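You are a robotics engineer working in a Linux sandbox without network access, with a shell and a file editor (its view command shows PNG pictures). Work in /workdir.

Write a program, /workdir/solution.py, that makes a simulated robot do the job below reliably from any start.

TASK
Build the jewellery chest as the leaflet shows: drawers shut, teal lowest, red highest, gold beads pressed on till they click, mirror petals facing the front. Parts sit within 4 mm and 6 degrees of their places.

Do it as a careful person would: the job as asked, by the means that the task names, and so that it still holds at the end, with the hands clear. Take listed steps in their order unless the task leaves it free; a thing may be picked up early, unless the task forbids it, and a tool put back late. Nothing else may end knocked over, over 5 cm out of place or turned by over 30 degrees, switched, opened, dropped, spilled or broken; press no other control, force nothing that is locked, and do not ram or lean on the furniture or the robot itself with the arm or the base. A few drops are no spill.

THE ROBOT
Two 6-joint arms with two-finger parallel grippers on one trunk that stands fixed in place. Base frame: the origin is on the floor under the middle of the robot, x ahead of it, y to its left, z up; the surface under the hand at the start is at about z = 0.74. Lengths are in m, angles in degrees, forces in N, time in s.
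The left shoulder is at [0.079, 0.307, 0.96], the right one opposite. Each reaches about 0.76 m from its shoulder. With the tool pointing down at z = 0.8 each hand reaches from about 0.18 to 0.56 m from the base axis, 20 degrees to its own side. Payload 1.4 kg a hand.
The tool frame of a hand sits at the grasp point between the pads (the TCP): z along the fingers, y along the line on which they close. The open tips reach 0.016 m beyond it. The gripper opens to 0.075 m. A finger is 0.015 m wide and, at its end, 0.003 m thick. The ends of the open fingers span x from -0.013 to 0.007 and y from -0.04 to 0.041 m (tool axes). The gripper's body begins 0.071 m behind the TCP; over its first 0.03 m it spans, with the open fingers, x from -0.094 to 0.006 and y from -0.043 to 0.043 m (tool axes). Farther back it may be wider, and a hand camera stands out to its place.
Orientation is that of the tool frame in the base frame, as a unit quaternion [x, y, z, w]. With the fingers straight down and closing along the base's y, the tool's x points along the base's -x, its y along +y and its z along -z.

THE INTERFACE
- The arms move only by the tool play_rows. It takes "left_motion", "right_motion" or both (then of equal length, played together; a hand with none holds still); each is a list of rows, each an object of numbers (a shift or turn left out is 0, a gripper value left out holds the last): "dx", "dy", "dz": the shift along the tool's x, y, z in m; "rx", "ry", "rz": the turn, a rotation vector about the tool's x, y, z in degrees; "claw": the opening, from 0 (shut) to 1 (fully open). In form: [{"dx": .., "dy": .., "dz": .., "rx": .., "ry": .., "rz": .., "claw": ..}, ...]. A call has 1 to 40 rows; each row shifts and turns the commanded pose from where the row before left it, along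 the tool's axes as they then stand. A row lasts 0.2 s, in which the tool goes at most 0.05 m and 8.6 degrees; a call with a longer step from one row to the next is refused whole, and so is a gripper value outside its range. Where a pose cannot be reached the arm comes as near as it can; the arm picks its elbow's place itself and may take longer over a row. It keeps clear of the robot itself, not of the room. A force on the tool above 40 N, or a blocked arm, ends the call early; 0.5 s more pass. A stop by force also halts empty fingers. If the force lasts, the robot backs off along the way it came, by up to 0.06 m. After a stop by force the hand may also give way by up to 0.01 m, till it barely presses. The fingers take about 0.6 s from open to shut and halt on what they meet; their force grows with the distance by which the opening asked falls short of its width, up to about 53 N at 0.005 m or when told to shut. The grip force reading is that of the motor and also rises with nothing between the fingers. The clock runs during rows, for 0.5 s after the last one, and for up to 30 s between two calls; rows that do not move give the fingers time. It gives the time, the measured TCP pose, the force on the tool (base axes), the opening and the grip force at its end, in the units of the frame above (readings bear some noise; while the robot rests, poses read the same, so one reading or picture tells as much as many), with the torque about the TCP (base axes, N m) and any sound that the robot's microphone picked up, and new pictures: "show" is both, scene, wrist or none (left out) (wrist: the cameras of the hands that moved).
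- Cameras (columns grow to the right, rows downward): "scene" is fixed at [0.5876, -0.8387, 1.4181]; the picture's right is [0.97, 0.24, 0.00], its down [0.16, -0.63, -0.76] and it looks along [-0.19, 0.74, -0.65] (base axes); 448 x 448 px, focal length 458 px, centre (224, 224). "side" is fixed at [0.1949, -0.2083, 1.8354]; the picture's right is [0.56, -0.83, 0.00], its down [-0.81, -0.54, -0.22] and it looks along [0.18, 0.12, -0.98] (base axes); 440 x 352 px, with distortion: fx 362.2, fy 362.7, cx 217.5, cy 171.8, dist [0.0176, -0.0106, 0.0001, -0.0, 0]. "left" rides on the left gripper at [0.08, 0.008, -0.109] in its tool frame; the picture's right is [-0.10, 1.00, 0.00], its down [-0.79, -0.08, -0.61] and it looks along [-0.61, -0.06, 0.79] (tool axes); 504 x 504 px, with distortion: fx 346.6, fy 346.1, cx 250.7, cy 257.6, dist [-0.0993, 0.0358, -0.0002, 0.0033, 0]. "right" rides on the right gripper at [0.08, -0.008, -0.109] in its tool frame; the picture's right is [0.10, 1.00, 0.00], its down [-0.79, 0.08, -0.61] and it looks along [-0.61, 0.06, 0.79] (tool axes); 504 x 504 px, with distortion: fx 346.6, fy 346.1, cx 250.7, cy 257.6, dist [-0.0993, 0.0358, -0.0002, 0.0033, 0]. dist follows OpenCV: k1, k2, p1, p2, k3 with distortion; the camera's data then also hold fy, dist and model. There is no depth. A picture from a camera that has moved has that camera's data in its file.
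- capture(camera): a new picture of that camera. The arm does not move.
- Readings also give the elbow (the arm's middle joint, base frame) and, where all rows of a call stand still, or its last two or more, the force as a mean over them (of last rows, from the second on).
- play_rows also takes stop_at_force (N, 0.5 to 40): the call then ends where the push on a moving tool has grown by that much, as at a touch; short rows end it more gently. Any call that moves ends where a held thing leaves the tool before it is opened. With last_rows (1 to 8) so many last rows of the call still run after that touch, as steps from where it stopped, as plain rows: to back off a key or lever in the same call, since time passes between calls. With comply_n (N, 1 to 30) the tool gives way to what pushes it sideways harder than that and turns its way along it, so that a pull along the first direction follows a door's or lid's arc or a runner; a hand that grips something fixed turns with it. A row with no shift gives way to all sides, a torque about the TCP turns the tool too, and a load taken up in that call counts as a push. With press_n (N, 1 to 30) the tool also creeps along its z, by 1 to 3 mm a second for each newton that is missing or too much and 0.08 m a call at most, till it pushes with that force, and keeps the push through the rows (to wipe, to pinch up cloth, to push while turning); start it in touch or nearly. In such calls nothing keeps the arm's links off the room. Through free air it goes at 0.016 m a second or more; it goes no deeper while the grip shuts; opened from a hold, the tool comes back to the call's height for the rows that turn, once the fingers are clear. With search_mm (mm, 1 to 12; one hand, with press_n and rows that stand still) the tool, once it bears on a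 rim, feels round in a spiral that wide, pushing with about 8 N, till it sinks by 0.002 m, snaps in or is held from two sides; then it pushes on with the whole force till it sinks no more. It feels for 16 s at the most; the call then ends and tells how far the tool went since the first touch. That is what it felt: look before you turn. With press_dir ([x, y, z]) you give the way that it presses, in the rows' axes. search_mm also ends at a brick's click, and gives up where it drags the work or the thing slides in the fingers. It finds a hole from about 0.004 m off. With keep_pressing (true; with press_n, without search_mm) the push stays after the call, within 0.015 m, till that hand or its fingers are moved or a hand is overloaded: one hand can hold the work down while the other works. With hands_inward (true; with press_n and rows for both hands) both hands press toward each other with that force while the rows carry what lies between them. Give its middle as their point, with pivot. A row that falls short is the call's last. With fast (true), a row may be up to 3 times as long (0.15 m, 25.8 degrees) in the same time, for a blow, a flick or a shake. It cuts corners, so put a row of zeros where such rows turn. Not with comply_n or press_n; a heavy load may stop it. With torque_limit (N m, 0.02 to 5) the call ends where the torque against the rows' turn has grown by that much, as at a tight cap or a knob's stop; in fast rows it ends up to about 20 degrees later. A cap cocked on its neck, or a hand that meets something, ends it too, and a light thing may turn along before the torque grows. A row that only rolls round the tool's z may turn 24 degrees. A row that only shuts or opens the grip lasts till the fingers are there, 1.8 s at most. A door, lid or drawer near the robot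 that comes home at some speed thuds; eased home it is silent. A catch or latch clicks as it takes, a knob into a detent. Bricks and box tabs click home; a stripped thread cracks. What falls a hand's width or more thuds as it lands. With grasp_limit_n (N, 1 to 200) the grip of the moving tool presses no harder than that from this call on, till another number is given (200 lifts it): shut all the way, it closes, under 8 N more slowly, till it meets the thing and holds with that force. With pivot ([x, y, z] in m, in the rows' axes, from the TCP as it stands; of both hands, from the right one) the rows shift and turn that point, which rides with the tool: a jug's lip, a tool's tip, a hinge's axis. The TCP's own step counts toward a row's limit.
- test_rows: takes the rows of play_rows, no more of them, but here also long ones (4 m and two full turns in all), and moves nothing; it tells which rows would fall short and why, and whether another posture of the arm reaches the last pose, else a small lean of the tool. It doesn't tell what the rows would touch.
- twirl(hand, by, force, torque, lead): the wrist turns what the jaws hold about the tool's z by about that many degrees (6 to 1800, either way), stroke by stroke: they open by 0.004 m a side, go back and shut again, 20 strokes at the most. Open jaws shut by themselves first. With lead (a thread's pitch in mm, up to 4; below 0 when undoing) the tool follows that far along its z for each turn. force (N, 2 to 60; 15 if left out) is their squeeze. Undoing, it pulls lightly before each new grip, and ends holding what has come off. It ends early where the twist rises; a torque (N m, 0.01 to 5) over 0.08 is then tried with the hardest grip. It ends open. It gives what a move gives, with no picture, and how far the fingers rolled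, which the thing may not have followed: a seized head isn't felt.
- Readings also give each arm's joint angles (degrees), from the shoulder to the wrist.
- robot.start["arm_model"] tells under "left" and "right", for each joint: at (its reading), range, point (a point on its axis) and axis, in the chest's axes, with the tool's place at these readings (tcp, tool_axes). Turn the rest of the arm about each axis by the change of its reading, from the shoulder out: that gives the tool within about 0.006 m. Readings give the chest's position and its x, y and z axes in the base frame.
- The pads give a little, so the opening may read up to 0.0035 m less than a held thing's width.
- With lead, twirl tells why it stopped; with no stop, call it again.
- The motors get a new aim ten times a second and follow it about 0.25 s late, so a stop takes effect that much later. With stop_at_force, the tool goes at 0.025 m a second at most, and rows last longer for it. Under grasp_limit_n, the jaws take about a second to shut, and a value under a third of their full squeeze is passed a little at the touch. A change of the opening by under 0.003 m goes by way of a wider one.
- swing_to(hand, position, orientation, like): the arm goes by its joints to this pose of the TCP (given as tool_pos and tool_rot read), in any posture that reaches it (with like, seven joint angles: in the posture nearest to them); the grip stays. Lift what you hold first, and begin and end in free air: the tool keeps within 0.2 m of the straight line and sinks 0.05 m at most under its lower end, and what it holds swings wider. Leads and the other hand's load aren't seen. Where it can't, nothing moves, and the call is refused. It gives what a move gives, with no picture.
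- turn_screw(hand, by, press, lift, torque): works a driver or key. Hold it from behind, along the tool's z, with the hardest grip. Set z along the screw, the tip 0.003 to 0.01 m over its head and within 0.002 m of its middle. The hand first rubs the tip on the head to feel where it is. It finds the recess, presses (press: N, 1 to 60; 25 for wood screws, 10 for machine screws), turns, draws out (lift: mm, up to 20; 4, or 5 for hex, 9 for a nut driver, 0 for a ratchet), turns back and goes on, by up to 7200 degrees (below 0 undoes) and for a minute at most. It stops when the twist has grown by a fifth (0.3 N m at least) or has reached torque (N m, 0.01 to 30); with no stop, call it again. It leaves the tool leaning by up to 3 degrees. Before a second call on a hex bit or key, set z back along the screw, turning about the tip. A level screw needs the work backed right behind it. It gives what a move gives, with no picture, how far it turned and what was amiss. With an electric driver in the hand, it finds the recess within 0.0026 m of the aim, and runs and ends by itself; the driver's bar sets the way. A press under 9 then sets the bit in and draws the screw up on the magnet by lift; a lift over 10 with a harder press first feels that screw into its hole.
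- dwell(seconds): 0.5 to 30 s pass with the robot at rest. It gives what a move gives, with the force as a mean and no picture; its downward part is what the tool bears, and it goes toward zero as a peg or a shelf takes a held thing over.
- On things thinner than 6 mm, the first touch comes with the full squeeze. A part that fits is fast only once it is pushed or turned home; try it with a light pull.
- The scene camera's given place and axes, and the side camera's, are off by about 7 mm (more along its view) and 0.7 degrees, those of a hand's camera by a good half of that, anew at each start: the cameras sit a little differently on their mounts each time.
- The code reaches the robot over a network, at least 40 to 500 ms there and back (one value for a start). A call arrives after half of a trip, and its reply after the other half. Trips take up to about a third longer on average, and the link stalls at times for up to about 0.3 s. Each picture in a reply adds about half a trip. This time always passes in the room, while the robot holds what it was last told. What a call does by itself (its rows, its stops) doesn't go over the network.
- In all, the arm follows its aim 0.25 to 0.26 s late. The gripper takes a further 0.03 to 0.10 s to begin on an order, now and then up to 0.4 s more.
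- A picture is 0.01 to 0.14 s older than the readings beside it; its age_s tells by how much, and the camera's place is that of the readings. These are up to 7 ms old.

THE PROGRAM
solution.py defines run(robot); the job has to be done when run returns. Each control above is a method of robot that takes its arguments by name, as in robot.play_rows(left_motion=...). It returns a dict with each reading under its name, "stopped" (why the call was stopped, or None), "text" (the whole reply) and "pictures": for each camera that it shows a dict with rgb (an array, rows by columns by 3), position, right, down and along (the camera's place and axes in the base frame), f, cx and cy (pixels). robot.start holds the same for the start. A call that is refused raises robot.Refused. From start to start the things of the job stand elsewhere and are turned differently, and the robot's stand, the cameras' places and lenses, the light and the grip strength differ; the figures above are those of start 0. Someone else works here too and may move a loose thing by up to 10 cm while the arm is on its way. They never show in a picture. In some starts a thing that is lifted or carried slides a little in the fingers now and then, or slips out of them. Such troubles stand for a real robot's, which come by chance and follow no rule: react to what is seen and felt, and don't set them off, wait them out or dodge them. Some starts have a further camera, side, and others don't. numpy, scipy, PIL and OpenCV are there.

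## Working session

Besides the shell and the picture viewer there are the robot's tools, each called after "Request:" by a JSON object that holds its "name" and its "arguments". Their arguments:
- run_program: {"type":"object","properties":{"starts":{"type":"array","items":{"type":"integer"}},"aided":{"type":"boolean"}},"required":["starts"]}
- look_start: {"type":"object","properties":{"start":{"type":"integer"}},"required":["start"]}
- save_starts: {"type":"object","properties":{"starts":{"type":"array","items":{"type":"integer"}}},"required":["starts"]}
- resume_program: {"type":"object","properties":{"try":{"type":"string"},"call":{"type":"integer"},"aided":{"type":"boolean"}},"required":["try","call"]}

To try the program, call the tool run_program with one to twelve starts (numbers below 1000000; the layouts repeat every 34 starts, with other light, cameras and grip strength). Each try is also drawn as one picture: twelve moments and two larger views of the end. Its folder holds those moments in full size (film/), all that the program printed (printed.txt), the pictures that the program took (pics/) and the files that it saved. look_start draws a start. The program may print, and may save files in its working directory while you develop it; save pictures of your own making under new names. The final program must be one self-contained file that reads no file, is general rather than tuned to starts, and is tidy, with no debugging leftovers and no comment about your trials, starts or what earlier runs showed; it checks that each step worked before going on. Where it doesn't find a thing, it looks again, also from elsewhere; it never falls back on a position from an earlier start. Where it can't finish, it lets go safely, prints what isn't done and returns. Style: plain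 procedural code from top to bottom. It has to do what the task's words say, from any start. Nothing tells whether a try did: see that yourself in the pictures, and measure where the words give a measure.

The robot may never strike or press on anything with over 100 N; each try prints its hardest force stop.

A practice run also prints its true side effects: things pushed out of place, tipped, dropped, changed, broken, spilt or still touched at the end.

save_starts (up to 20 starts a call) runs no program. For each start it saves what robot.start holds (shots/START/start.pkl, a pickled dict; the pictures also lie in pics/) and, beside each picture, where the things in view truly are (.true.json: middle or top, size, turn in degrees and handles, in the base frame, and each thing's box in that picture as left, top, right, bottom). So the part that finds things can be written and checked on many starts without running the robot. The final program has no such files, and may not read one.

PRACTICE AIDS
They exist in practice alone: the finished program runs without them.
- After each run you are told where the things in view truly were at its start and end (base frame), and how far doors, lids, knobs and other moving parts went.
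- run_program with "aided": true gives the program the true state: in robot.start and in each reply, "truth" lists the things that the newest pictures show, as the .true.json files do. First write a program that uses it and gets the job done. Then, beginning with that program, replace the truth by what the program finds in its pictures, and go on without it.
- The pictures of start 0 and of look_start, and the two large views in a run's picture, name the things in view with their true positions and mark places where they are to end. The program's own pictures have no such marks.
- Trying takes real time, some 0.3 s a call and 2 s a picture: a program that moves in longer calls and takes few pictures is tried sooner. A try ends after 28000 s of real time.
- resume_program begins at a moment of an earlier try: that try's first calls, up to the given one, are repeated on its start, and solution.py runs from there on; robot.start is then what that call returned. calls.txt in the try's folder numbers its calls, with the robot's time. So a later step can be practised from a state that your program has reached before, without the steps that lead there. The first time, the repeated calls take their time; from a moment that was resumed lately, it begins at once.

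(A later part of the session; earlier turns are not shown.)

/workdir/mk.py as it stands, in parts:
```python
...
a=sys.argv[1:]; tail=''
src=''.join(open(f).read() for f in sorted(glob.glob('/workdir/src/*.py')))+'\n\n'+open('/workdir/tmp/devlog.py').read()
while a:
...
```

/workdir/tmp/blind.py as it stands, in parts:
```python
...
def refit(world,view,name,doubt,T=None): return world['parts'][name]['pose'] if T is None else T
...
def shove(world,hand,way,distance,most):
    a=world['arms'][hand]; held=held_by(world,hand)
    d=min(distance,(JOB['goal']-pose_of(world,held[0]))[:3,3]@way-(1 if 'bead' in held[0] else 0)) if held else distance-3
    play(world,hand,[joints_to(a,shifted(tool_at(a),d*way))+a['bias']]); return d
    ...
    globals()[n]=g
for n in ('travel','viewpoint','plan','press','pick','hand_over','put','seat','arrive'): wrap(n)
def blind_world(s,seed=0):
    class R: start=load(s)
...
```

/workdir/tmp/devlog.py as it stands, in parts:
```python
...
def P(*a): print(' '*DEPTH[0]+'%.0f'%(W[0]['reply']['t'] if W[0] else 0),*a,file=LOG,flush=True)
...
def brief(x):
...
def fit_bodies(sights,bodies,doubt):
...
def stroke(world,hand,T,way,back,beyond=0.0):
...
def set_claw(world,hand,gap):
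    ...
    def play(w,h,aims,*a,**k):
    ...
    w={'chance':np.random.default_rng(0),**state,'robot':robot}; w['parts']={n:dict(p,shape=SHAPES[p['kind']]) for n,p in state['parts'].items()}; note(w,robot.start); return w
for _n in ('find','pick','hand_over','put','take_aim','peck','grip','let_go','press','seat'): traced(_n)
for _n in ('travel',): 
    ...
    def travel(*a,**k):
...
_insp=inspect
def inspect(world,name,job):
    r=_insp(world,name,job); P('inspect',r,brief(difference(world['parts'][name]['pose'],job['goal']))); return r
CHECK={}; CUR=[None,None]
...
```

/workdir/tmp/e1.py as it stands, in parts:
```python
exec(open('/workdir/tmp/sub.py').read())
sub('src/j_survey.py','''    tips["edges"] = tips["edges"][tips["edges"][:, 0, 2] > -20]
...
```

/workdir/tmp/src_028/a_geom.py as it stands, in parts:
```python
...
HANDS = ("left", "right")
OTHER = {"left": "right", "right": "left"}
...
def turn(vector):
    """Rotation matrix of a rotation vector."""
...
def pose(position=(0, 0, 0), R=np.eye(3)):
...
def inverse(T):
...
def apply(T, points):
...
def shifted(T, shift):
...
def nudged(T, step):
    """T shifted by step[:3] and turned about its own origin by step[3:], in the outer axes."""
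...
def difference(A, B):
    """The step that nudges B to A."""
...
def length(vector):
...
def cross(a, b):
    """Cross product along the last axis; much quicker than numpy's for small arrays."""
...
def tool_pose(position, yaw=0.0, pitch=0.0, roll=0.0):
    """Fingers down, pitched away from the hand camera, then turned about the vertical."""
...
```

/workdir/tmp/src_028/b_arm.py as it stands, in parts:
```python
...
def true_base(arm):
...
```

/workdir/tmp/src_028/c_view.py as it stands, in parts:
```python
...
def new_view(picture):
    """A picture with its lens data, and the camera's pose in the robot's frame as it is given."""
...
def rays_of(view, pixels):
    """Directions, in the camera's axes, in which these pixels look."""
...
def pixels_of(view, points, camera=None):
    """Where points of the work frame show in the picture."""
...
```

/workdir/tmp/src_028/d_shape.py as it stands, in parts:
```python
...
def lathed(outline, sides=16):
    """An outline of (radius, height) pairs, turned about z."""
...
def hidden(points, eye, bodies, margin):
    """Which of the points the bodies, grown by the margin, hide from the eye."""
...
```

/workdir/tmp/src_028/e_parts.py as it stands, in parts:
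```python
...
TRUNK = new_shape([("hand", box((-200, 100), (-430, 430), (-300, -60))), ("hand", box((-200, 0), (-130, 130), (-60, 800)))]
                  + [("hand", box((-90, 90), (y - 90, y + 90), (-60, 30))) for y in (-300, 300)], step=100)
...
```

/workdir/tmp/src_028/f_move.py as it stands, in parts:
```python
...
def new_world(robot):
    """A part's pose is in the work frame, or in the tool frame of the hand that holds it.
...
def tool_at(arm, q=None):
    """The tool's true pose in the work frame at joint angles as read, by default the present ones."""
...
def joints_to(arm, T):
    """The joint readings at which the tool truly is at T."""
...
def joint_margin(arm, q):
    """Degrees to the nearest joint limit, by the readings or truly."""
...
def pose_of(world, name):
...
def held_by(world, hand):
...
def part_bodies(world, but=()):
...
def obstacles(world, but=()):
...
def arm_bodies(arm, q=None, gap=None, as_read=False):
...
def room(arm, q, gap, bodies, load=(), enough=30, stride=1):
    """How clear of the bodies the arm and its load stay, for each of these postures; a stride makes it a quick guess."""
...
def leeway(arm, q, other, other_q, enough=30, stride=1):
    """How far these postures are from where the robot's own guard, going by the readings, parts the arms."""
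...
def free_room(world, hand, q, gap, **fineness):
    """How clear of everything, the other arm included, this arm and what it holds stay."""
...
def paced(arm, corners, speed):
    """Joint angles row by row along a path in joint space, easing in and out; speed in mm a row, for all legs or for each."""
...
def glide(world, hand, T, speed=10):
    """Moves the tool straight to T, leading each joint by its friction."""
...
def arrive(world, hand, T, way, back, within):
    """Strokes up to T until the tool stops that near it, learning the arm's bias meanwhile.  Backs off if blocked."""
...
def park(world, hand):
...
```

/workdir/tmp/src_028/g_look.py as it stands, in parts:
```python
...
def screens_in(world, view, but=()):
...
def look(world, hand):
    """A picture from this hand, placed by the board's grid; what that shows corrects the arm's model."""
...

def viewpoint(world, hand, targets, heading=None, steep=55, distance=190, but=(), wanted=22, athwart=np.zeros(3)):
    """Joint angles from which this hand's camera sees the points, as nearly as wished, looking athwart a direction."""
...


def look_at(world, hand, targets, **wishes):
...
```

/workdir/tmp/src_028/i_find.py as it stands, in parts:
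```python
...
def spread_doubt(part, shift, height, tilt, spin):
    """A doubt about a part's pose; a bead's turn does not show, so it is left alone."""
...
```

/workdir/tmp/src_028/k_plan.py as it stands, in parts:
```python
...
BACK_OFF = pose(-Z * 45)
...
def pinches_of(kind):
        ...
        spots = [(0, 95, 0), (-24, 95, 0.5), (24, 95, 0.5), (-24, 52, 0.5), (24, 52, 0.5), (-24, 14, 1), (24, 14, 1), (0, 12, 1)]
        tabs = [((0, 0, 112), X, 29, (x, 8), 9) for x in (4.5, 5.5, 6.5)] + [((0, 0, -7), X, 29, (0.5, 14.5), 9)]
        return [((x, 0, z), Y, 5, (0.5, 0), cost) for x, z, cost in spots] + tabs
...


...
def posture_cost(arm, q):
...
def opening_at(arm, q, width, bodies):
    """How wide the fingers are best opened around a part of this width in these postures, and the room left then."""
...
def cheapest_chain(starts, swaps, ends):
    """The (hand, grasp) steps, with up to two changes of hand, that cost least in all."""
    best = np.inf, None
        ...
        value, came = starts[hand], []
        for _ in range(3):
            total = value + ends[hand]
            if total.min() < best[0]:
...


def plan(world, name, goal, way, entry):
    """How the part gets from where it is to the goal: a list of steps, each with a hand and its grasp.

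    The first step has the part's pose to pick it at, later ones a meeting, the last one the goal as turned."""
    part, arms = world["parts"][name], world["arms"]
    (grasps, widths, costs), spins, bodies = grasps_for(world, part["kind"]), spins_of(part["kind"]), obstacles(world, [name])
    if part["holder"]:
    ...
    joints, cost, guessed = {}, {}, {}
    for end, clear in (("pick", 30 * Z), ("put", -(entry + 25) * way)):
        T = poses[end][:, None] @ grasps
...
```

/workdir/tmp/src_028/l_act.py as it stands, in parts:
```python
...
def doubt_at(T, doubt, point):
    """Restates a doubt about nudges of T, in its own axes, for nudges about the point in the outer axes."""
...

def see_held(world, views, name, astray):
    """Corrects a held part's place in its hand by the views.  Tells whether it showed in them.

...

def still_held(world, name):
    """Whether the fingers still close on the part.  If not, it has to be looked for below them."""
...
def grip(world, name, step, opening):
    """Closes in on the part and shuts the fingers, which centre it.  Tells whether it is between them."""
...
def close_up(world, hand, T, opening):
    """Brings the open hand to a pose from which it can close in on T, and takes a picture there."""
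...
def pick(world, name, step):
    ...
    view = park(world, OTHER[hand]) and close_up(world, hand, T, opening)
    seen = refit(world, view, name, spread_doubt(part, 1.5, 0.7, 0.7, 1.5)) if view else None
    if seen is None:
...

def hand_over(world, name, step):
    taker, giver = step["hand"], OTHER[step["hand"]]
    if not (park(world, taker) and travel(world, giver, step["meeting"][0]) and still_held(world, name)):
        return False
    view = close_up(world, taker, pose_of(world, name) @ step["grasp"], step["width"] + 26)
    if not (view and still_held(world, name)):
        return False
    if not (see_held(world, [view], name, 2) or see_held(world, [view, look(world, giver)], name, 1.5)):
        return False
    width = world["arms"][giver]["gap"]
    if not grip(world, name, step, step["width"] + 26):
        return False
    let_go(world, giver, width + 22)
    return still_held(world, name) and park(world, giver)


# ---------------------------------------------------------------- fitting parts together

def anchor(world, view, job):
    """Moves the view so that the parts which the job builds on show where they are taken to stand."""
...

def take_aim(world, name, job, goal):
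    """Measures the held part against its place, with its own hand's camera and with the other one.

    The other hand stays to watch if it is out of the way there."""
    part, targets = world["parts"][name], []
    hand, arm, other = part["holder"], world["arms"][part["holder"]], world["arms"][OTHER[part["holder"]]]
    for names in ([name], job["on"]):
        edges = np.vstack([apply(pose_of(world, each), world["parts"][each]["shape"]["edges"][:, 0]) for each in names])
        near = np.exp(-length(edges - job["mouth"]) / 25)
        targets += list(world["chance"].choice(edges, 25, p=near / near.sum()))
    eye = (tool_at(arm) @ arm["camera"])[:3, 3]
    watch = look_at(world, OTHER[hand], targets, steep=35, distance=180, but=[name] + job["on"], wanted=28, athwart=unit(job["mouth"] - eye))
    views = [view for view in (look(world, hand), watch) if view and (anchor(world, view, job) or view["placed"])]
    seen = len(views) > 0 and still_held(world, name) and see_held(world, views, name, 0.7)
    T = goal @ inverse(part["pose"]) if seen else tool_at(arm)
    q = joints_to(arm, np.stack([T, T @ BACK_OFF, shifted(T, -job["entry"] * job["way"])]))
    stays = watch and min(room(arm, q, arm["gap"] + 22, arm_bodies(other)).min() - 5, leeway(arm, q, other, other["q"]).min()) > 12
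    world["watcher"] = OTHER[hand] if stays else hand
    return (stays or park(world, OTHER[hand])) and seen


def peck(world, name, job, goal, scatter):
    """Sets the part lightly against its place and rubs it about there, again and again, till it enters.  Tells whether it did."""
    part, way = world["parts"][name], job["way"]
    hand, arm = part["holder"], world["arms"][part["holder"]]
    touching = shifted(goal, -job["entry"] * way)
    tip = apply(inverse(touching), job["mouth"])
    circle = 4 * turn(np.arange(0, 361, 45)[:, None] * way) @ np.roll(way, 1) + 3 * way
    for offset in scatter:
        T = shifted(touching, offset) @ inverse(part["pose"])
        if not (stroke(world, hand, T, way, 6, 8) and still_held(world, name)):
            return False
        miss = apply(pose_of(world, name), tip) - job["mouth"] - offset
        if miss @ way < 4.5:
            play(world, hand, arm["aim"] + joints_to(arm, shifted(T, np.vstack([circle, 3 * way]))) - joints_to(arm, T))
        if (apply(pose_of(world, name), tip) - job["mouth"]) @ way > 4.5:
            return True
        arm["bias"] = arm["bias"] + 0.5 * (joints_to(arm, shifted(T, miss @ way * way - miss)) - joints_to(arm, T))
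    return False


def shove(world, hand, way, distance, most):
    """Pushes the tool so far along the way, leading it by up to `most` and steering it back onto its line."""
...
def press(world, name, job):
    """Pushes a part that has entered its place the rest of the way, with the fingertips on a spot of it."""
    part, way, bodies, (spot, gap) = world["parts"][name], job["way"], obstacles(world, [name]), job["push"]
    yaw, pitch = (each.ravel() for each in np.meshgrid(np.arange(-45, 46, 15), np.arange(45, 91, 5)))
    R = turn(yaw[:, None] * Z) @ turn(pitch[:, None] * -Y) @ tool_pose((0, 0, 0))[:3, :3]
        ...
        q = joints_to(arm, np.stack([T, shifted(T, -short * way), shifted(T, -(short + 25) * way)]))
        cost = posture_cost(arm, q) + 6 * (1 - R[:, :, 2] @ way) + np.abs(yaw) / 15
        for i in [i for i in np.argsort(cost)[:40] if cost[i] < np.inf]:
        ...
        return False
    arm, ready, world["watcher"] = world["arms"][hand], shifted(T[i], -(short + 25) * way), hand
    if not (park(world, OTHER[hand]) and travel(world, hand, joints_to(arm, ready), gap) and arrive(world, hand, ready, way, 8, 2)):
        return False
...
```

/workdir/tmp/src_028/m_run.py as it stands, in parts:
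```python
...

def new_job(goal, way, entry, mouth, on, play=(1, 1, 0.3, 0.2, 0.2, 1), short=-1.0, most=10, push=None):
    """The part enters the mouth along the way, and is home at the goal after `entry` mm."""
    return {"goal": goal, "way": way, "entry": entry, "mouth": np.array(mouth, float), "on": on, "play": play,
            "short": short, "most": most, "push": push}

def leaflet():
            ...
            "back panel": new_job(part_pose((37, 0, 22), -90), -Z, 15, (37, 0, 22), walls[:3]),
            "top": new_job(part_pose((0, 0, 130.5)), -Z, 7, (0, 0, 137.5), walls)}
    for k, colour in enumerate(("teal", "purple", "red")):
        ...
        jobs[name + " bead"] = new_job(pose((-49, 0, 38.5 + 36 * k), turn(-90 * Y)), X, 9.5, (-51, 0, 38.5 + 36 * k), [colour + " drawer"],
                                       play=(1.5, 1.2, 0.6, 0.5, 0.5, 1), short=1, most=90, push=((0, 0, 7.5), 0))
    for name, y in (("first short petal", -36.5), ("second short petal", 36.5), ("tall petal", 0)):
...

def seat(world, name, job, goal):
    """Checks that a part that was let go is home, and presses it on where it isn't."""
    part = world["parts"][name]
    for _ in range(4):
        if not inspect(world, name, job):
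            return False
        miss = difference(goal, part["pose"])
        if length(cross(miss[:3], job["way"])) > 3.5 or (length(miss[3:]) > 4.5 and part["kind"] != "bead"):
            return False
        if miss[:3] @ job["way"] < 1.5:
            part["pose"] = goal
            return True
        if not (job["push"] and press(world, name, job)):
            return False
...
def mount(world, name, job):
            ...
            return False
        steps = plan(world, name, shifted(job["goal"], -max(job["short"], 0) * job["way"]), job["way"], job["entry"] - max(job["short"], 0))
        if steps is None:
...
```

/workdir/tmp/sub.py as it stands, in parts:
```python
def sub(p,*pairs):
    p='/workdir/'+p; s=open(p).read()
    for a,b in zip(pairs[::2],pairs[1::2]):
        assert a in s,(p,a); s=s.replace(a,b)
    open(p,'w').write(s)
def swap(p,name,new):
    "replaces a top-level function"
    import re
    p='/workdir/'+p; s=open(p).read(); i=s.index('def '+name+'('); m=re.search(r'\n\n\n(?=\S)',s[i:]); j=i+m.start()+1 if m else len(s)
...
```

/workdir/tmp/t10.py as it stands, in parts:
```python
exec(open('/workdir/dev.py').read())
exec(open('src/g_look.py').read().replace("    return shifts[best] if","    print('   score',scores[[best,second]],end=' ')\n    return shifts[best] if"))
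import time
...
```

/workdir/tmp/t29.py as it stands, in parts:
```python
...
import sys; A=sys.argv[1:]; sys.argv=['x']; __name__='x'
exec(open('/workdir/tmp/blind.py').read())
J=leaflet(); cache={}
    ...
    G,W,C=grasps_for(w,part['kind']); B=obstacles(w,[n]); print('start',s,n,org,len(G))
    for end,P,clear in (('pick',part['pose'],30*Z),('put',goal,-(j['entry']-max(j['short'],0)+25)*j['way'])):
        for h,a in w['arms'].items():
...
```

```bash
cd /workdir && cat > tmp/e2.py <<'E'
exec(open('/workdir/tmp/sub.py').read())
swap('src/g_look.py','viewpoint','''
def viewpoint(world, hand, targets, heading=None, steep=55, distance=190, but=(), wanted=22, athwart=np.zeros(3), along=None):
    """Joint angles from which this hand's camera sees each group of points, as nearly as wished.

    It may be wished to look athwart one direction and along another, either way."""
    arm, targets = world["arms"][hand], np.array(targets, float, ndmin=3)
    middle, base = targets.mean((0, 1)), true_base(arm)[:3, 3]
    natural = np.degrees(np.arctan2(middle[1] - base[1], middle[0] - base[0]))
    azimuth, elevation, far, aside, above = world["chance"].uniform((-110, 0, 0, -25, 0), (110, 88, 0.8, 25, 26), (6000, 5)).T
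    azimuth, towards = natural + azimuth, (turn((natural + azimuth)[:, None] * Z) @ turn(elevation[:, None] * Y))[..., 0]
    tools = pose(R=turn((azimuth + aside)[:, None] * Z) @ turn((elevation - above - 52)[:, None] * Y) @ tool_pose((0, 0, 0))[:3, :3])
    eyes = middle - distance * np.exp(far)[:, None] * towards
    tools = shifted(tools, eyes - (tools @ arm["camera"])[:, :3, 3])
    q, seen = joints_to(arm, tools), apply(inverse(tools @ arm["camera"])[:, None], targets)
    across, down = np.moveaxis(seen[..., :2] / seen[..., 2:], -1, 0)
    in_view = (np.abs(across) < np.where(down < -0.13, 0.68, 0.24)) & (down > -0.68) & (down < 0.4)
    cost = (abs(azimuth - (natural if heading is None else heading)) / 40 + abs(elevation - steep) / 25 + 4 * far + abs(above - 14) / 30
            + 6 * (towards @ athwart) ** 2 + np.maximum(12 - joint_margin(arm, q), 0) / 8)
    if along is not None:
        cost += 8 * np.maximum(0.7 - np.abs(towards @ along), 0)
    least = cost + 10 * (1 - in_view.mean(2)).sum(1)
    usable = np.nonzero(joint_margin(arm, q) > 2)[0]
    usable, screens = usable[np.argsort(least[usable])][:800], part_bodies(world, but) + arm_bodies(world["arms"][OTHER[hand]])
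    best = np.inf, None
    for batch in np.split(usable, range(100, len(usable), 100)):
        if len(batch) == 0 or least[batch[0]] > best[0] - 3 * len(targets):
            break
        for i in batch[free_room(world, hand, q[batch], 75, enough=wanted + 5, stride=7) > wanted + 2][:30]:
            shows = in_view[i] & ~hidden(targets.reshape(-1, 3), eyes[i], screens, -0.5).reshape(in_view[i].shape)
            total = cost[i] + 10 * (1 - shows.mean(1)).sum()
            if total < best[0] and free_room(world, hand, q[[i]], 75)[0] > wanted:
                best = total, q[i]
    return best[1]


def outline_near(world, names, spot):
    """Some points on these parts' edges, mostly near the spot."""
    points = np.vstack([apply(pose_of(world, name), world["parts"][name]["shape"]["edges"][:, 0]) for name in names])
    near = np.exp(-length(points - spot) / 30)
    return world["chance"].choice(points, 30, p=near / near.sum())
''')
swap('src/l_act.py','see_held','''
def see_held(world, views, name, slip, astray):
    """Corrects a held part's place in its hand by the views.  Tells whether it showed in them.

    It may have slid and turned on the pads by `slip`, and the hand itself may be `astray` (mm and degrees)."""
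    part = world["parts"][name]
    tool, T = tool_at(world["arms"][part["holder"]]), pose_of(world, name)
    spread = np.hypot((slip, 0.3, slip, 0.7, slip, 0.7), np.repeat((astray, astray / 3), 3)) * np.repeat((1, part["kind"] != "bead"), 3)
    seen, support = fit_bodies([(view, screens_in(world, view, [name])) for view in views], [(part["shape"], T)],
                               doubt_at(tool, np.diag(spread ** 2), T[:3, 3]))
    if support > 0.55:
        part["pose"] = inverse(tool) @ seen
    return support > 0.55
''')
swap('src/l_act.py','hand_over','''
def hand_over(world, name, step):
    """The taker looks at the part from the side, then from where it closes in."""
    taker, giver = step["hand"], world["arms"][OTHER[step["hand"]]]
    if not (park(world, taker) and travel(world, giver["name"], step["meeting"][0]) and still_held(world, name)):
        return False
    T = pose_of(world, name) @ step["grasp"]
    view = look_at(world, taker, outline_near(world, [name], T[:3, 3]), steep=35, along=tool_at(giver)[:3, 1], wanted=30)
    if view and still_held(world, name):
        see_held(world, [view], name, 5, 1.5)
    view = close_up(world, taker, pose_of(world, name) @ step["grasp"], step["width"] + 26)
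    if not (view and still_held(world, name) and see_held(world, [view], name, 1, 1.8)):
        return False
    width = giver["gap"]
    if not grip(world, name, step, step["width"] + 26):
        return False
    let_go(world, giver["name"], width + 22)
    return still_held(world, name) and park(world, giver["name"])
''')
swap('src/l_act.py','take_aim','''
def take_aim(world, name, job, goal):
    """Measures the held part against its place, with its own hand's camera and with the other one.

    The other hand stays to watch if it is out of the way there."""
    part = world["parts"][name]
    hand, arm, other = part["holder"], world["arms"][part["holder"]], world["arms"][OTHER[part["holder"]]]
    targets = [outline_near(world, names, job["mouth"]) for names in ([name], job["on"])]
    watch = look_at(world, OTHER[hand], targets, steep=35, distance=180, wanted=28, athwart=job["way"] / 2, along=tool_at(arm)[:3, 1])
    views = [view for view in (look(world, hand), watch) if view and (anchor(world, view, job) or view["placed"])]
    seen = len(views) > 0 and still_held(world, name) and see_held(world, views, name, 2.5 * len(views), 0.7)
    T = goal @ inverse(part["pose"]) if seen else tool_at(arm)
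    q = joints_to(arm, np.stack([T, T @ BACK_OFF, shifted(T, -job["entry"] * job["way"])]))
    stays = watch and min(room(arm, q, arm["gap"] + 22, arm_bodies(other)).min() - 5, leeway(arm, q, other, other["q"]).min()) > 12
    world["watcher"] = OTHER[hand] if stays else None
    return (stays or park(world, OTHER[hand])) and seen


def rub(world, hand, way, ease):
    """Moves the command once round a small circle about the way, rocking the tool, and eases the push by so many mm."""
    arm = world["arms"][hand]
    radii = turn(np.arange(0, 361, 45)[:, None] * way) @ np.roll(way, 1)
    steps = np.vstack([np.c_[4 * radii, 0.8 * cross(way, radii)], np.zeros(6)]) - np.r_[ease * way, 0, 0, 0]
    play(world, hand, arm["aim"] + joints_to(arm, nudged(tool_at(arm), steps)) - joints_to(arm, tool_at(arm)))
''')
swap('src/l_act.py','peck','''
def peck(world, name, job, goal, scatter):
    """Sets the part lightly against its place and rubs it about there, again and again, till it enters.  Tells whether it did."""
    part, way = world["parts"][name], job["way"]
    hand, arm = part["holder"], world["arms"][part["holder"]]
    touching = shifted(goal, -job["entry"] * way)
    tip = apply(inverse(touching), job["mouth"])
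    for offset in scatter:
        T = shifted(touching, offset) @ inverse(part["pose"])
        if not (stroke(world, hand, T, way, 6, 8) and still_held(world, name)):
            return False
        miss = apply(pose_of(world, name), tip) - job["mouth"] - offset
        if miss @ way < 4.5:
            rub(world, hand, way, -3)
        if (apply(pose_of(world, name), tip) - job["mouth"]) @ way > 4.5:
            return True
        arm["bias"] = arm["bias"] + 0.5 * (joints_to(arm, shifted(T, miss @ way * way - miss)) - joints_to(arm, T))
    return False
''')
swap('src/l_act.py','put','''
def drive(world, name, job, goal):
    """Pushes a part that has entered on to where it is let go, and rubs it free where it sticks.  Tells whether it got there."""
    hand, way = world["parts"][name]["holder"], job["way"]
    for _ in range(3):
        left = (goal - pose_of(world, name))[:3, 3] @ way - job["short"]
        if shove(world, hand, way, left + (0 if job["short"] else 2), job["most"]) > left - 2.5 or "click" in world["reply"]["text"]:
            return True
        rub(world, hand, way, 0)
    return False


def put(world, name, job, goal):
    part, way = world["parts"][name], job["way"]
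    hand, arm = part["holder"], world["arms"][part["holder"]]
    hover, near = (shifted(goal, -(job["entry"] + back) * way) for back in (job["hover"], 6))
    if not (park(world, OTHER[hand]) and travel(world, hand, joints_to(arm, hover @ inverse(part["pose"])))):
        return False
    for spread in (0.3, 0.8, 1.3):
        if not (still_held(world, name) and arrive(world, hand, hover @ inverse(part["pose"]), way, 6, 3)):
            return False
        scatter = cross(way, world["chance"].normal(size=(4, 3))) * np.linspace(0, 2 * spread, 4)[:, None]
        if (take_aim(world, name, job, goal) and arrive(world, hand, near @ inverse(part["pose"]), way, 8, 1.0)
                and peck(world, name, job, goal, scatter) and drive(world, name, job, goal)):
            q = joints_to(arm, np.stack([tool_at(arm), tool_at(arm) @ BACK_OFF]))
            let_go(world, hand, opening_at(arm, q, arm["gap"], obstacles(world, [name]))[0])
            return True
        if part["holder"]:
            relax(world, hand)
            glide(world, hand, shifted(tool_at(arm), ((hover - pose_of(world, name))[:3, 3] @ way) * way))
    return False
''')
swap('src/l_act.py','let_go','''
def relax(world, hand):
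    """Takes the load off the arm."""
    arm = world["arms"][hand]
    play(world, hand, paced(arm, np.array([arm["aim"], arm["q"] + arm["bias"]]), 20))


def let_go(world, hand, opening):
    """Opens the fingers and draws them back."""
    relax(world, hand)
    for name in held_by(world, hand):
        world["parts"][name].update(pose=pose_of(world, name), holder=None)
    set_claw(world, hand, opening)
    glide(world, hand, tool_at(world["arms"][hand]) @ BACK_OFF)
''')
swap('src/l_act.py','inspect','''
def inspect(world, name, job, goal):
    """How far short of its goal a part that was let go sits, or None if it does not show on the way there."""
    part, way = world["parts"][name], job["way"]
    part["pose"] = shifted(goal, -max((goal - part["pose"])[:3, 3] @ way, 0) * way)
    doubt = spread_doubt(part, 0.7, 0.7, 1.2, 1.2)
    doubt[:3, :3] += 3.5 ** 2 * np.outer(way, way)
    hands = sorted(HANDS, key=lambda hand: length(tool_at(world["arms"][hand])[:3, 3] - job["mouth"]))
    for hand in [None] * bool(world["watcher"]) + hands:
        if hand is None:
            view = look(world, world["watcher"])
        else:
            targets = [outline_near(world, names, job["mouth"]) for names in ([name], job["on"])]
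            view = park(world, OTHER[hand]) and look_at(world, hand, targets, steep=35, athwart=way, along=goal[:3, 1])
        seen = refit(world, view, name, doubt) if view and (anchor(world, view, job) or view["placed"]) else None
        miss = None if seen is None else difference(goal, seen)
        if miss is not None and length(cross(miss[:3], way)) < 3.5 and length(miss[3:]) < 5.5:
            part["pose"] = seen
            return miss[:3] @ way
    return None
''')
sub('src/l_act.py','np.arange(45, 91, 5)))','np.arange(0, 91, 5)))',
 'cost = posture_cost(arm, q) + 6 * (1 - R[:, :, 2] @ way) + np.abs(yaw) / 15','cost = posture_cost(arm, q) + np.where(R[:, :, 2] @ way > 0.6, 6 * (1 - R[:, :, 2] @ way), np.inf) + np.abs(yaw) / 15',
 'shifted(T[i], -(short + 25) * way), hand\n','shifted(T[i], -(short + 25) * way), None\n',
 'spread_doubt(part, 1.5, 0.7, 0.7, 1.5)) if view','spread_doubt(part, 1.5, 0.7, 2 if part["kind"] == "top" else 0.7, 1.5)) if view')
swap('src/m_run.py','seat','''
def seat(world, name, job, goal):
    """Checks that a part that was let go is home, and presses it on where it isn't."""
    for allowed in (1.5 if job["push"] else 3.2, 2, 3.2):
        short = inspect(world, name, job, goal)
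        if short is not None and short < allowed:
            world["parts"][name]["pose"] = goal
            return True
        if short is None or not (job["push"] and press(world, name, job)):
            break
    world["parts"][name]["sure"] = False
    return False
''')
sub('src/m_run.py','short=-1.0, most=10, push=None):','short=0, most=10, push=None, hover=22):','"push": push}','"push": push, "hover": hover}',
 '(0, 0, 137.5), walls)}','(0, 0, 137.5), walls, push=((-8, 0, 11), 0))}','short=1, most=90','most=90',
 'shifted(job["goal"], -max(job["short"], 0) * job["way"]), job["way"], job["entry"] - max(job["short"], 0))','job)')
sub('src/k_plan.py','def plan(world, name, goal, way, entry):','def plan(world, name, job):',
 '''    part, arms = world["parts"][name], world["arms"]
''','''    part, arms, way = world["parts"][name], world["arms"], job["way"]
    goal = shifted(job["goal"], -job["short"] * way)
''','-(entry + 25) * way','(job["short"] - job["entry"] - job["hover"] - 3) * way','for _ in range(3):\n            total','for _ in range(4):\n            total','up to two changes','up to three changes',
 '(x, 8), 9) for x','(x, 8), 25) for x','(0.5, 14.5), 9)]','(0.5, 14.5), 25)]')
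sub('tmp/devlog.py','''def inspect(world,name,job):
    r=_insp(world,name,job); P('inspect',r,brief(difference(world['parts'][name]['pose'],job['goal']))); return r''','''def inspect(world,name,job,goal):
    r=_insp(world,name,job,goal); P('inspect',brief(r),brief(difference(world['parts'][name]['pose'],goal))); return r''',"'let_go','press','seat')","'let_go','press','seat','rub','drive')",'TRIES=2','TRIES=3')
sub('tmp/blind.py',"way-(1 if 'bead' in held[0] else 0))","way)")
sub('tmp/t29.py',"max(j['short'],0)+25)","max(j['short'],0)+j['hover']+3)")
E
python tmp/e2.py && (OMP_NUM_THREADS=1 timeout 570 python tmp/blind.py 0 1 7 -v > tmp/o1.txt 2>&1 &  OMP_NUM_THREADS=1 timeout 570 python tmp/blind.py 2 17 10 -v > tmp/o2.txt 2>&1; wait); cat tmp/o1.txt tmp/o2.txt | cut -c1-150
```

```text
0 [ 503. -150.  748.] [-443.  150.  212.] robot 808s looks 66 cpu {'travel': 47, 'viewpoint': 55, 'plan': 23}
   first side panel   ok r[0 0 95] 1s
   second side panel  ok l[-24 0 95] r[24 0 95] 0s | viewpoint FAILED
   back panel         ok r[0 0 95] l[-24 0 14] r[0 0 95] 2s | viewpoint FAILED | viewpoint FAILED
   top                ok l[18 3 30] r[-20 -45 6] l[-37 1 6] 3s | viewpoint FAILED | viewpoint FAILED
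   teal drawer        ok r[22 38 33] l[-22 0 19] 1s | viewpoint FAILED
   purple drawer      ok r[-21 0 22] 1s
   red drawer         ok r[-20 0 23] 1s
   first bead         ok r[-6 0 10] 4s
   second bead        ok r[2 0 12] 3s
   third bead         ok r[1 0 12] 3s
   first short petal  ok r[0 -4 31] 1s
   second short petal ok r[0 -4 31] 1s
   tall petal         ok l[-1 0 52] r[4 0 13] l[-4 0 50] 2s | viewpoint FAILED | viewpoint FAILED
1 [ 453. -100.  748.] [-393.  100.  212.] robot 561s looks 46 cpu {'travel': 36, 'viewpoint': 36, 'plan': 21}
   first side panel   ok l[0 0 95] 0s
   second side panel  ok r[-24 0 95] l[24 0 95] 1s | viewpoint FAILED
   back panel         ok l[0 0 95] 1s
   top                ok l[18 0 30] r[-35 32 6] l[-37 -31 6] r[18 -4 29] 3s | viewpoint FAILED | viewpoint FAILED | viewpoint FAILED
   teal drawer        NOT DONE plan FAILED
   purple drawer      NOT DONE plan FAILED
   red drawer         NOT DONE plan FAILED
   first bead         ok r[-6 0 10] 4s
   second bead        ok r[2 0 12] 3s
   third bead         ok r[1 0 12] 3s
   first short petal  ok r[0 0 24] 1s
   second short petal ok r[0 -4 31] 1s
   tall petal         ok r[0 0 52] l[-4 0 13] r[2 0 51] 2s | viewpoint FAILED | viewpoint FAILED
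7 [503. -50. 748.] [-443.   50.  212.] robot 745s looks 64 cpu {'travel': 41, 'viewpoint': 48, 'plan': 15}
   first side panel   ok l[0 0 95] 0s
   second side panel  ok l[-24 0 95] r[24 0 95] 1s | viewpoint FAILED
   back panel         ok l[-24 0 95] r[24 0 52] l[-24 0 14] r[0 0 95] 2s | viewpoint FAILED | viewpoint FAILED | viewpoint FAILED
   top                ok l[18 -3 30] r[-37 1 6] 1s | viewpoint FAILED
   teal drawer        ok r[22 -38 33] l[-22 0 19] 1s | viewpoint FAILED
   purple drawer      ok r[-21 0 22] 0s
   red drawer         ok r[-20 0 23] 0s
   first bead         ok r[-6 0 10] 4s
   second bead        ok r[-1 0 12] 3s
   third bead         ok r[0 0 12] 3s
   first short petal  ok l[-3 0 23] 1s
   second short petal ok r[0 -5 30] 1s
   tall petal         ok l[-3 0 51] 1s
2 [ 503. -100.  748.] [-443.  100.  212.] robot 808s looks 66 cpu {'travel': 46, 'viewpoint': 55, 'plan': 22}
   first side panel   ok l[0 0 95] 1s
   second side panel  ok l[-24 0 95] r[24 0 95] 0s | viewpoint FAILED
   back panel         ok r[-24 0 95] l[-24 0 14] r[0 0 95] 2s | viewpoint FAILED | viewpoint FAILED
   top                ok l[18 1 28] r[-20 -45 6] l[-37 30 6] 2s | viewpoint FAILED | viewpoint FAILED
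   teal drawer        ok r[22 -38 33] l[-22 0 19] 1s | viewpoint FAILED
   purple drawer      ok r[-21 0 22] 1s
   red drawer         ok r[-20 0 23] 1s
   first bead         ok r[-6 0 10] 4s
   second bead        ok r[2 0 12] 3s
   third bead         ok r[0 0 12] 3s
   first short petal  ok r[0 -4 31] 1s
   second short petal ok l[-3 0 23] 1s
   tall petal         ok r[-1 0 52] l[-4 0 12] r[3 0 51] 2s | viewpoint FAILED | viewpoint FAILED
17 [503.   0. 748.] [-443.    0.  212.] robot 642s looks 57 cpu {'travel': 40, 'viewpoint': 41, 'plan': 17}
   first side panel   ok l[0 0 95] 0s
   second side panel  ok l[-24 0 95] r[24 0 95] 1s | viewpoint FAILED
   back panel         ok l[0 0 95] 1s
   top                ok l[18 0 28] r[-37 1 6] 1s | viewpoint FAILED
   teal drawer        ok r[22 -38 33] l[-22 0 19] 1s | viewpoint FAILED
   purple drawer      ok r[-21 0 22] 0s
   red drawer         ok r[-20 0 23] 0s
   first bead         ok r[-6 0 10] 4s
   second bead        ok r[-1 0 12] 3s
   third bead         ok r[0 0 12] 4s
   first short petal  NOT DONE plan FAILED
   second short petal ok l[-2 0 24] 1s
   tall petal         ok l[-3 0 51] 1s
10 [553.   0. 748.] [-493.    0.  212.] robot 662s looks 56 cpu {'travel': 35, 'viewpoint': 51, 'plan': 16}
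   first side panel   ok l[0 0 95] 0s
   second side panel  ok l[-24 0 95] r[24 0 95] 1s | viewpoint FAILED
   back panel         ok l[24 0 95] r[-24 0 52] l[0 4 122] 2s | viewpoint FAILED | viewpoint FAILED
   top                ok l[18 -4 29] r[-37 1 6] 0s | viewpoint FAILED
   teal drawer        ok r[-21 0 21] 0s
   purple drawer      ok r[-21 0 22] 0s
   red drawer         ok r[-20 0 23] 0s
   first bead         ok r[-6 0 10] 3s
   second bead        ok r[0 0 12] 3s
   third bead         ok r[0 0 12] 3s
   first short petal  NOT DONE plan FAILED
   second short petal NOT DONE plan FAILED
   tall petal         ok l[-2 0 51] r[3 0 11] l[-4 0 50] 2s | viewpoint FAILED | viewpoint FAILED
```

```bash
cd /workdir && cat > tmp/e3.py <<'E'
exec(open('/workdir/tmp/sub.py').read())
sub('src/l_act.py','''    T = pose_of(world, name) @ step["grasp"]
    view = look_at(world, taker, outline_near(world, [name], T[:3, 3]), steep=35, along=tool_at(giver)[:3, 1], wanted=30)
''','''    view = look_aslant(world, taker, pose_of(world, name) @ step["grasp"])
''','''def hand_over(''','''def look_aslant(world, hand, T):
    """A picture of what the fingers would pinch at T, from one side."""
    arm, swings = world["arms"][hand], world["chance"].uniform((-55, -25, -25), (55, 25, 25), (300, 3))
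    q = joints_to(arm, T @ pose(R=turn(swings)) @ pose(-Z * world["chance"].uniform(55, 100, (300, 1))))
    cost = posture_cost(arm, q[None]) + np.abs(np.abs(swings[:, 0]) - 40) / 4 + length(swings[:, 1:]) / 20
    for i in np.argsort(cost)[:40]:
        if cost[i] < 9 and free_room(world, hand, q[[i]], 75)[0] > 22:
            return look(world, hand) if travel(world, hand, q[i], 75) else None
    return None


def hand_over(''')
sub('tmp/blind.py',"'viewpoint','plan','press'","'viewpoint','look_aslant','plan','press'")
E
python tmp/e3.py; OMP_NUM_THREADS=1 python tmp/t29.py 1 teal 1 purple 1 red 6 teal 17 "first short" 10 "first short" 10 "second short" 10 back 4 back 12 back 23 back
```

```text
start 1 teal drawer [ 453. -100.  748.] 62
  pick l 0 
  pick r 24 [18 -38 34] z[0.0 0.0 -1.0] w3 m45(j4) r18 | [18 38 34] z[0.0 0.0 -1.0] w3 m44(j4) r18
  put l 0 [13 38 32] z[0.6 0.0 -0.8] w3 m47(j3) r-7 | [13 -38 32] z[0.6 0.0 -0.8] w3 m16(j3) r-7
  put r 0 [13 -38 32] z[0.6 0.0 -0.8] w3 m33(j3) r-7 | [13 38 32] z[0.6 0.0 -0.8] w3 m47(j3) r-7
start 1 purple drawer [ 453. -100.  748.] 62
  pick l 0 
  pick r 25 [18 -38 34] z[0.0 0.0 -1.0] w3 m28(j4) r18 | [18 38 34] z[0.0 0.0 -1.0] w3 m27(j4) r18
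  put l 0 [13 -38 32] z[0.6 0.0 -0.8] w3 m11(j3) r-5 | [13 38 32] z[0.6 0.0 -0.8] w3 m44(j3) r-5
  put r 0 [18 -38 34] z[0.1 0.0 -1.0] w3 m28(j4) r-5 | [18 38 34] z[0.1 0.0 -1.0] w3 m22(j4) r-5
start 1 red drawer [ 453. -100.  748.] 62
  pick l 0 
  pick r 25 [18 38 34] z[0.0 0.0 -1.0] w3 m27(j4) r18 | [18 -38 34] z[0.0 0.0 -1.0] w3 m24(j4) r18
  put l 0 [-20 0 23] z[0.6 0.0 -0.8] w6 m34(j4) r-3 | [13 38 33] z[0.5 0.0 -0.9] w3 m31(j4) r-5
  put r 0 [-20 0 23] z[0.6 0.0 -0.8] w6 m41(j3) r-3 | [18 38 34] z[0.0 0.0 -1.0] w3 m6(j4) r-5
start 6 teal drawer [ 453. -150.  748.] 62
  pick l 0 
  pick r 24 [18 38 34] z[0.0 0.0 -1.0] w3 m45(j4) r18 | [18 -38 34] z[0.0 0.0 -1.0] w3 m45(j4) r18
  put l 0 [13 38 32] z[0.6 0.0 -0.8] w3 m30(j3) r-7 | [14 38 33] z[0.4 0.0 -0.9] w3 m14(j3) r-10
  put r 0 [13 -38 32] z[0.6 0.0 -0.8] w3 m26(j3) r-7 | [13 38 32] z[0.6 0.0 -0.8] w3 m37(j3) r-7
start 17 first short petal [503.   0. 748.] 240
  pick l 29 [0 0 36] z[0.0 0.0 -1.0] w5 m31(j4) r20 | [-2 0 35] z[0.7 0.0 -0.7] w5 m22(j3) r19
  pick r 3 [-3 0 34] z[0.9 0.0 -0.5] w5 m23(j3) r20 | [-3 0 23] z[0.9 0.0 -0.5] w5 m24(j3) r9
  put l 14 [-4 0 33] z[0.0 -1.0 -0.3] w5 m20(j5) r21 | [0 -8 24] z[1.0 0.0 0.0] w26 m22(j4) r18
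  put r 22 [3 0 34] z[0 0.9 -0.5] w5 m25(j5) r21 | [0 -8 26] z[1.0 0.0 -0.3] w26 m45(j5) r15
start 10 first short petal [553.   0. 748.] 240
  pick l 30 [0 0 36] z[0.0 0.0 -1.0] w5 m29(j4) r20 | [-2 0 35] z[0.7 0.0 -0.7] w5 m32(j3) r19
  pick r 4 [-3 0 34] z[0.9 0.0 -0.5] w5 m13(j3) r20 | [-3 0 23] z[0.9 0.0 -0.5] w5 m14(j3) r9
  put l 10 [0 -8 24] z[1.0 0.0 0.0] w26 m26(j4) r18 | [-4 0 33] z[0.0 -1.0 -0.3] w5 m17(j3) r21
  put r 15 [0 -8 24] z[1.0 0.0 0.0] w26 m19(j4) r18 | [0 -8 26] z[1.0 0.0 -0.3] w26 m49(j5) r15
start 10 second short petal [553.   0. 748.] 240
  pick l 32 [0 0 36] z[0.0 0.0 -1.0] w5 m31(j4) r20 | [-2 0 35] z[0.7 0.0 -0.7] w5 m27(j3) r19
  pick r 0 [0 -7 28] z[0.0 0.9 -0.5] w26 m14(j3) r-6 | [0 -7 18] z[0.0 0.9 -0.5] w28 m14(j3) r-9
  put l 15 [0 -8 24] z[1.0 0.0 0.0] w26 m18(j4) r18 | [-4 0 33] z[0.0 -1.0 -0.3] w5 m15(j5) r23
  put r 6 [0 -8 24] z[1.0 0.0 0.0] w26 m27(j4) r18 | [0 -8 26] z[1.0 0.0 -0.3] w26 m43(j5) r15
start 10 back panel [553.   0. 748.] 302
  pick l 14 [24 0 95] z[0.7 0.0 -0.7] w5 m53(j3) r30 | [0 0 95] z[0.7 0.0 -0.7] w5 m60(j3) r30
  pick r 0 
  put l 7 [0 -4 122] z[0.9 0.0 -0.5] w29 m39(j3) r15 | [0 -4 121] z[0.9 0.0 -0.5] w29 m39(j3) r15
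  put r 7 [0 -4 122] z[0.9 0.0 -0.5] w29 m38(j3) r15 | [0 -4 121] z[0.9 0.0 -0.5] w29 m38(j3) r15
start 4 back panel [ 553. -150.  748.] 302
  pick l 11 [24 0 95] z[0.7 0.0 -0.7] w5 m35(j3) r30 | [0 0 95] z[0.7 0.0 -0.7] w5 m44(j3) r30
  pick r 6 [-24 0 95] z[0.9 0.0 -0.5] w5 m19(j3) r26 | [0 0 95] z[0.9 0.0 -0.5] w5 m8(j3) r13
  put l 1 [0 -8 118] z[1.0 0.0 0.0] w29 m19(j3) r2 | [0 -7 118] z[1.0 0.0 -0.3] w29 m1(j3) r7
  put r 7 [0 -1 122] z[0.7 0.0 -0.7] w29 m44(j3) r16 | [0 -4 122] z[0.9 0.0 -0.5] w29 m61(j3) r15
start 12 back panel [553. 100. 748.] 302
  pick l 14 [24 0 95] z[0.7 0.0 -0.7] w5 m51(j3) r30 | [0 0 95] z[0.7 0.0 -0.7] w5 m59(j3) r30
  pick r 0 
  put l 7 [0 -1 122] z[0.7 0.0 -0.7] w29 m35(j3) r16 | [0 -4 122] z[0.9 0.0 -0.5] w29 m58(j3) r15
  put r 4 [0 -6 120] z[1.0 0.0 -0.3] w29 m28(j3) r9 | [0 -6 119] z[1.0 0.0 -0.3] w29 m28(j3) r8
start 23 back panel [553. -50. 748.] 302
  pick l 14 [24 0 95] z[0.7 0.0 -0.7] w5 m49(j3) r30 | [0 0 95] z[0.7 0.0 -0.7] w5 m57(j3) r30
  pick r 0 [-24 0 96] z[1.0 0.0 0.0] w5 m-4(j3) r-10
  put l 6 [0 -4 122] z[0.9 0.0 -0.5] w29 m23(j3) r15 | [0 -4 121] z[0.9 0.0 -0.5] w29 m23(j3) r15
  put r 7 [0 -1 122] z[0.7 0.0 -0.7] w29 m23(j3) r16 | [0 -4 122] z[0.9 0.0 -0.5] w29 m49(j3) r15
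```

```bash
cd /workdir && cat > tmp/t31.py <<'E'
exec(open('/workdir/dev.py').read())
ims=[]
for s,cam in ((1,'scene'),(0,'side'),(6,'scene'),(4,'scene')):
    st=load(s)
    if cam not in st['pictures']: continue
    v=new_view(st['pictures'][cam]); v['pose']=v['given']; im=up((255*(v['rgb']/255.)**.55).astype(np.uint8),2)
    w=new_world(type('R',(),{'start':st})); mid=np.mean([a['foot'][:3,3] for a in w['arms'].values()],0); print(mid)
    for p in pixels_of(v,TRUNK['edges'][:,0][:0]): pass
    for piece in TRUNK['pieces']:
        P=piece+mid
        for i in range(8):
            for j in range(i):
                if (np.abs(P[i]-P[j])>1).sum()==1:
                    for p in (pixels_of(v,np.linspace(P[i],P[j],30))+.5)*2-.5: cv2.circle(im,(int(p[0]),int(p[1])),1,(255,0,0),-1)
    ims.append(im[:700,:640] if cam=='scene' else im[:700,:640])
save(grid(ims[:2],2),'a.png')
E
python tmp/t31.py
```

```text
[ 60.    0.  959.9]
[ 60.     0.02 960.1 ]
[ 60.1   0.1 960.1]
[ 59.9   0.  959.9]
```

View /workdir/tmp/a.png

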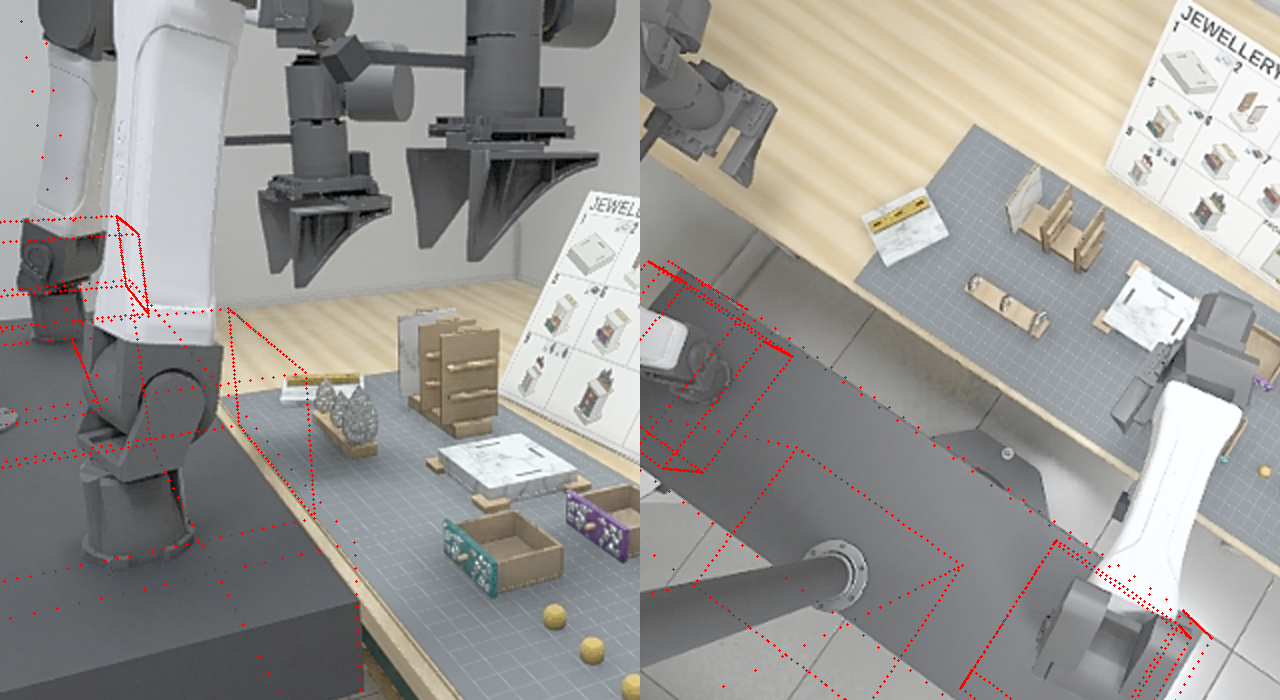

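```bash
cd /workdir && cat > tmp/t31.py <<'E'
exec(open('/workdir/dev.py').read())
ims=[]
Zs,Xf,Yh=[float(a) for a in sys.argv[1:4]]
for s,cam in ((1,'scene'),(0,'side'),(6,'scene'),(4,'scene'),(2,'scene'),(3,'scene')):
    st=load(s)
    v=new_view(st['pictures'][cam]); v['pose']=v['given']; im=(255*(v['rgb']/255.)**.5).astype(np.uint8).copy()
    if s==1:
        for px in ((69,273),(179,300)):
            r=v['pose'][:3,:3]@rays_of(v,[px])[0]; e=v['pose'][:3,3]; print(px,[ (e+r*(y-e[1])/r[1]).round() for y in (-300,-400,-420)])
    P=[np.linspace((Xf,-Yh,Zs),(Xf,Yh,Zs),100),np.linspace((Xf,-Yh,Zs),(-150,-Yh,Zs),40),np.linspace((Xf,-Yh,Zs),(Xf,-Yh,Zs-70),10)]+[lathed([(38,0)],30)+(60,y,Zs) for y in (-300,300)]
    for p in pixels_of(v,np.vstack(P)): cv2.circle(im,(int(p[0]*8),int(p[1]*8)),4,(255,0,0),-1,cv2.LINE_AA,3)
    ims.append(im[:448,:440])
ims=[cv2.copyMakeBorder(i,0,448-i.shape[0],0,440-i.shape[1],0) for i in ims]
save(grid(ims,3),'a.png')
E
python tmp/t31.py 893 150 420
```

```text
(69, 273) [array([  58., -300.,  860.]), array([  49., -400.,  909.]), array([  47., -420.,  919.])]
(179, 300) [array([ 208., -300.,  779.]), array([ 172., -400.,  843.]), array([ 165., -420.,  856.])]
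```

View /workdir/tmp/a.png

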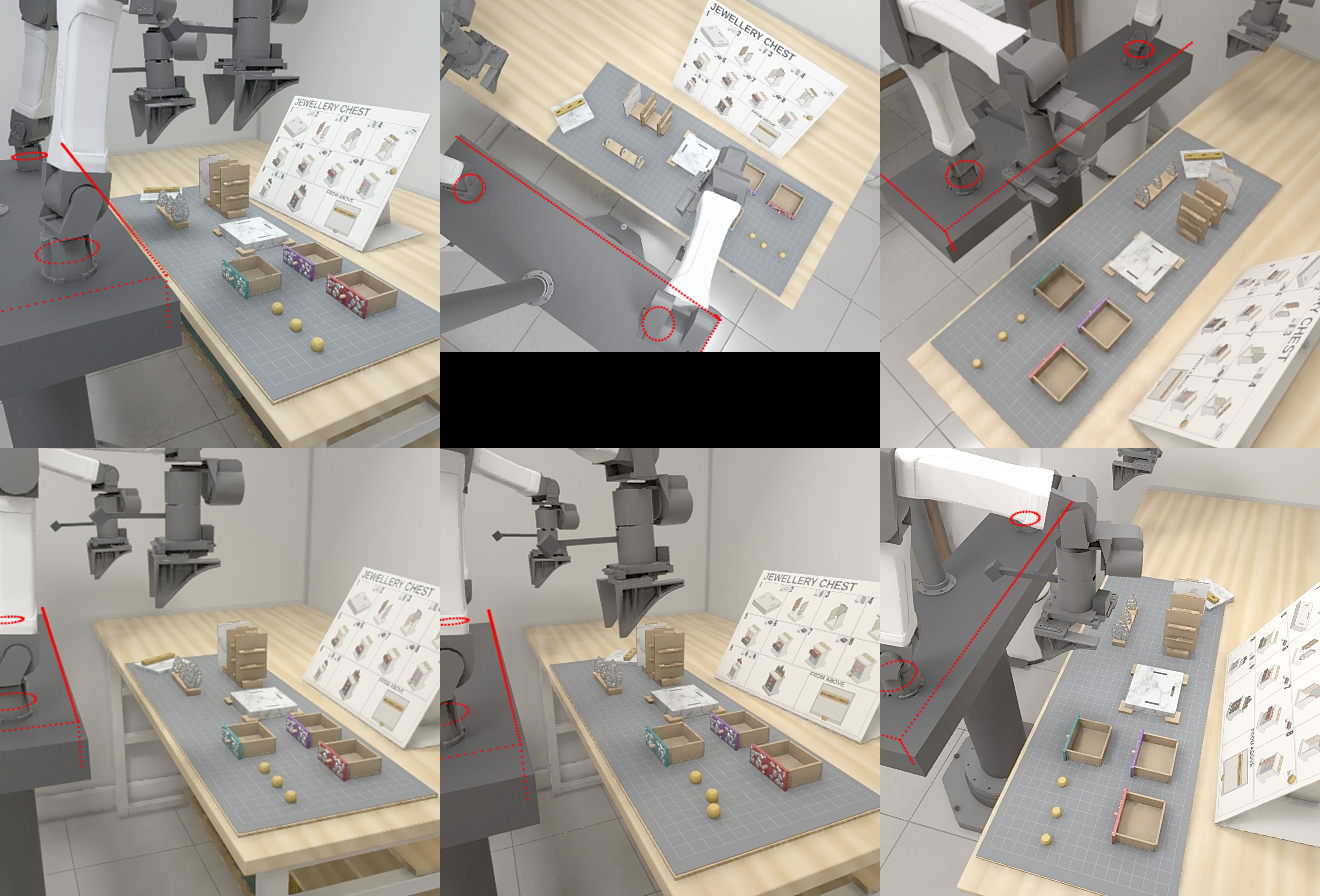

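```bash
cd /workdir && python tmp/t31.py 860 160 420 >/dev/null; cat > tmp/t32.py <<'E'
exec(open('/workdir/dev.py').read())
m=load(0)['arm_model']['left']; print(m['range'],m['at']); w=new_world(type('R',(),{'start':load(0)})); print(w['arms']['left']['q'])
E
python tmp/t32.py
```

```text
[[-148.0, 173.0], [-88.0, 118.0], [0.0, 0.0], [2.0, 175.0], [-88.0, 88.0], [2.0, 178.0], [-118.0, 118.0]] [-19.75, 6.03, 0.0, 100.4, 73.13, 90.73, -19.39]
[19.8   5.99 10.45 73.08  0.68 19.49]
```

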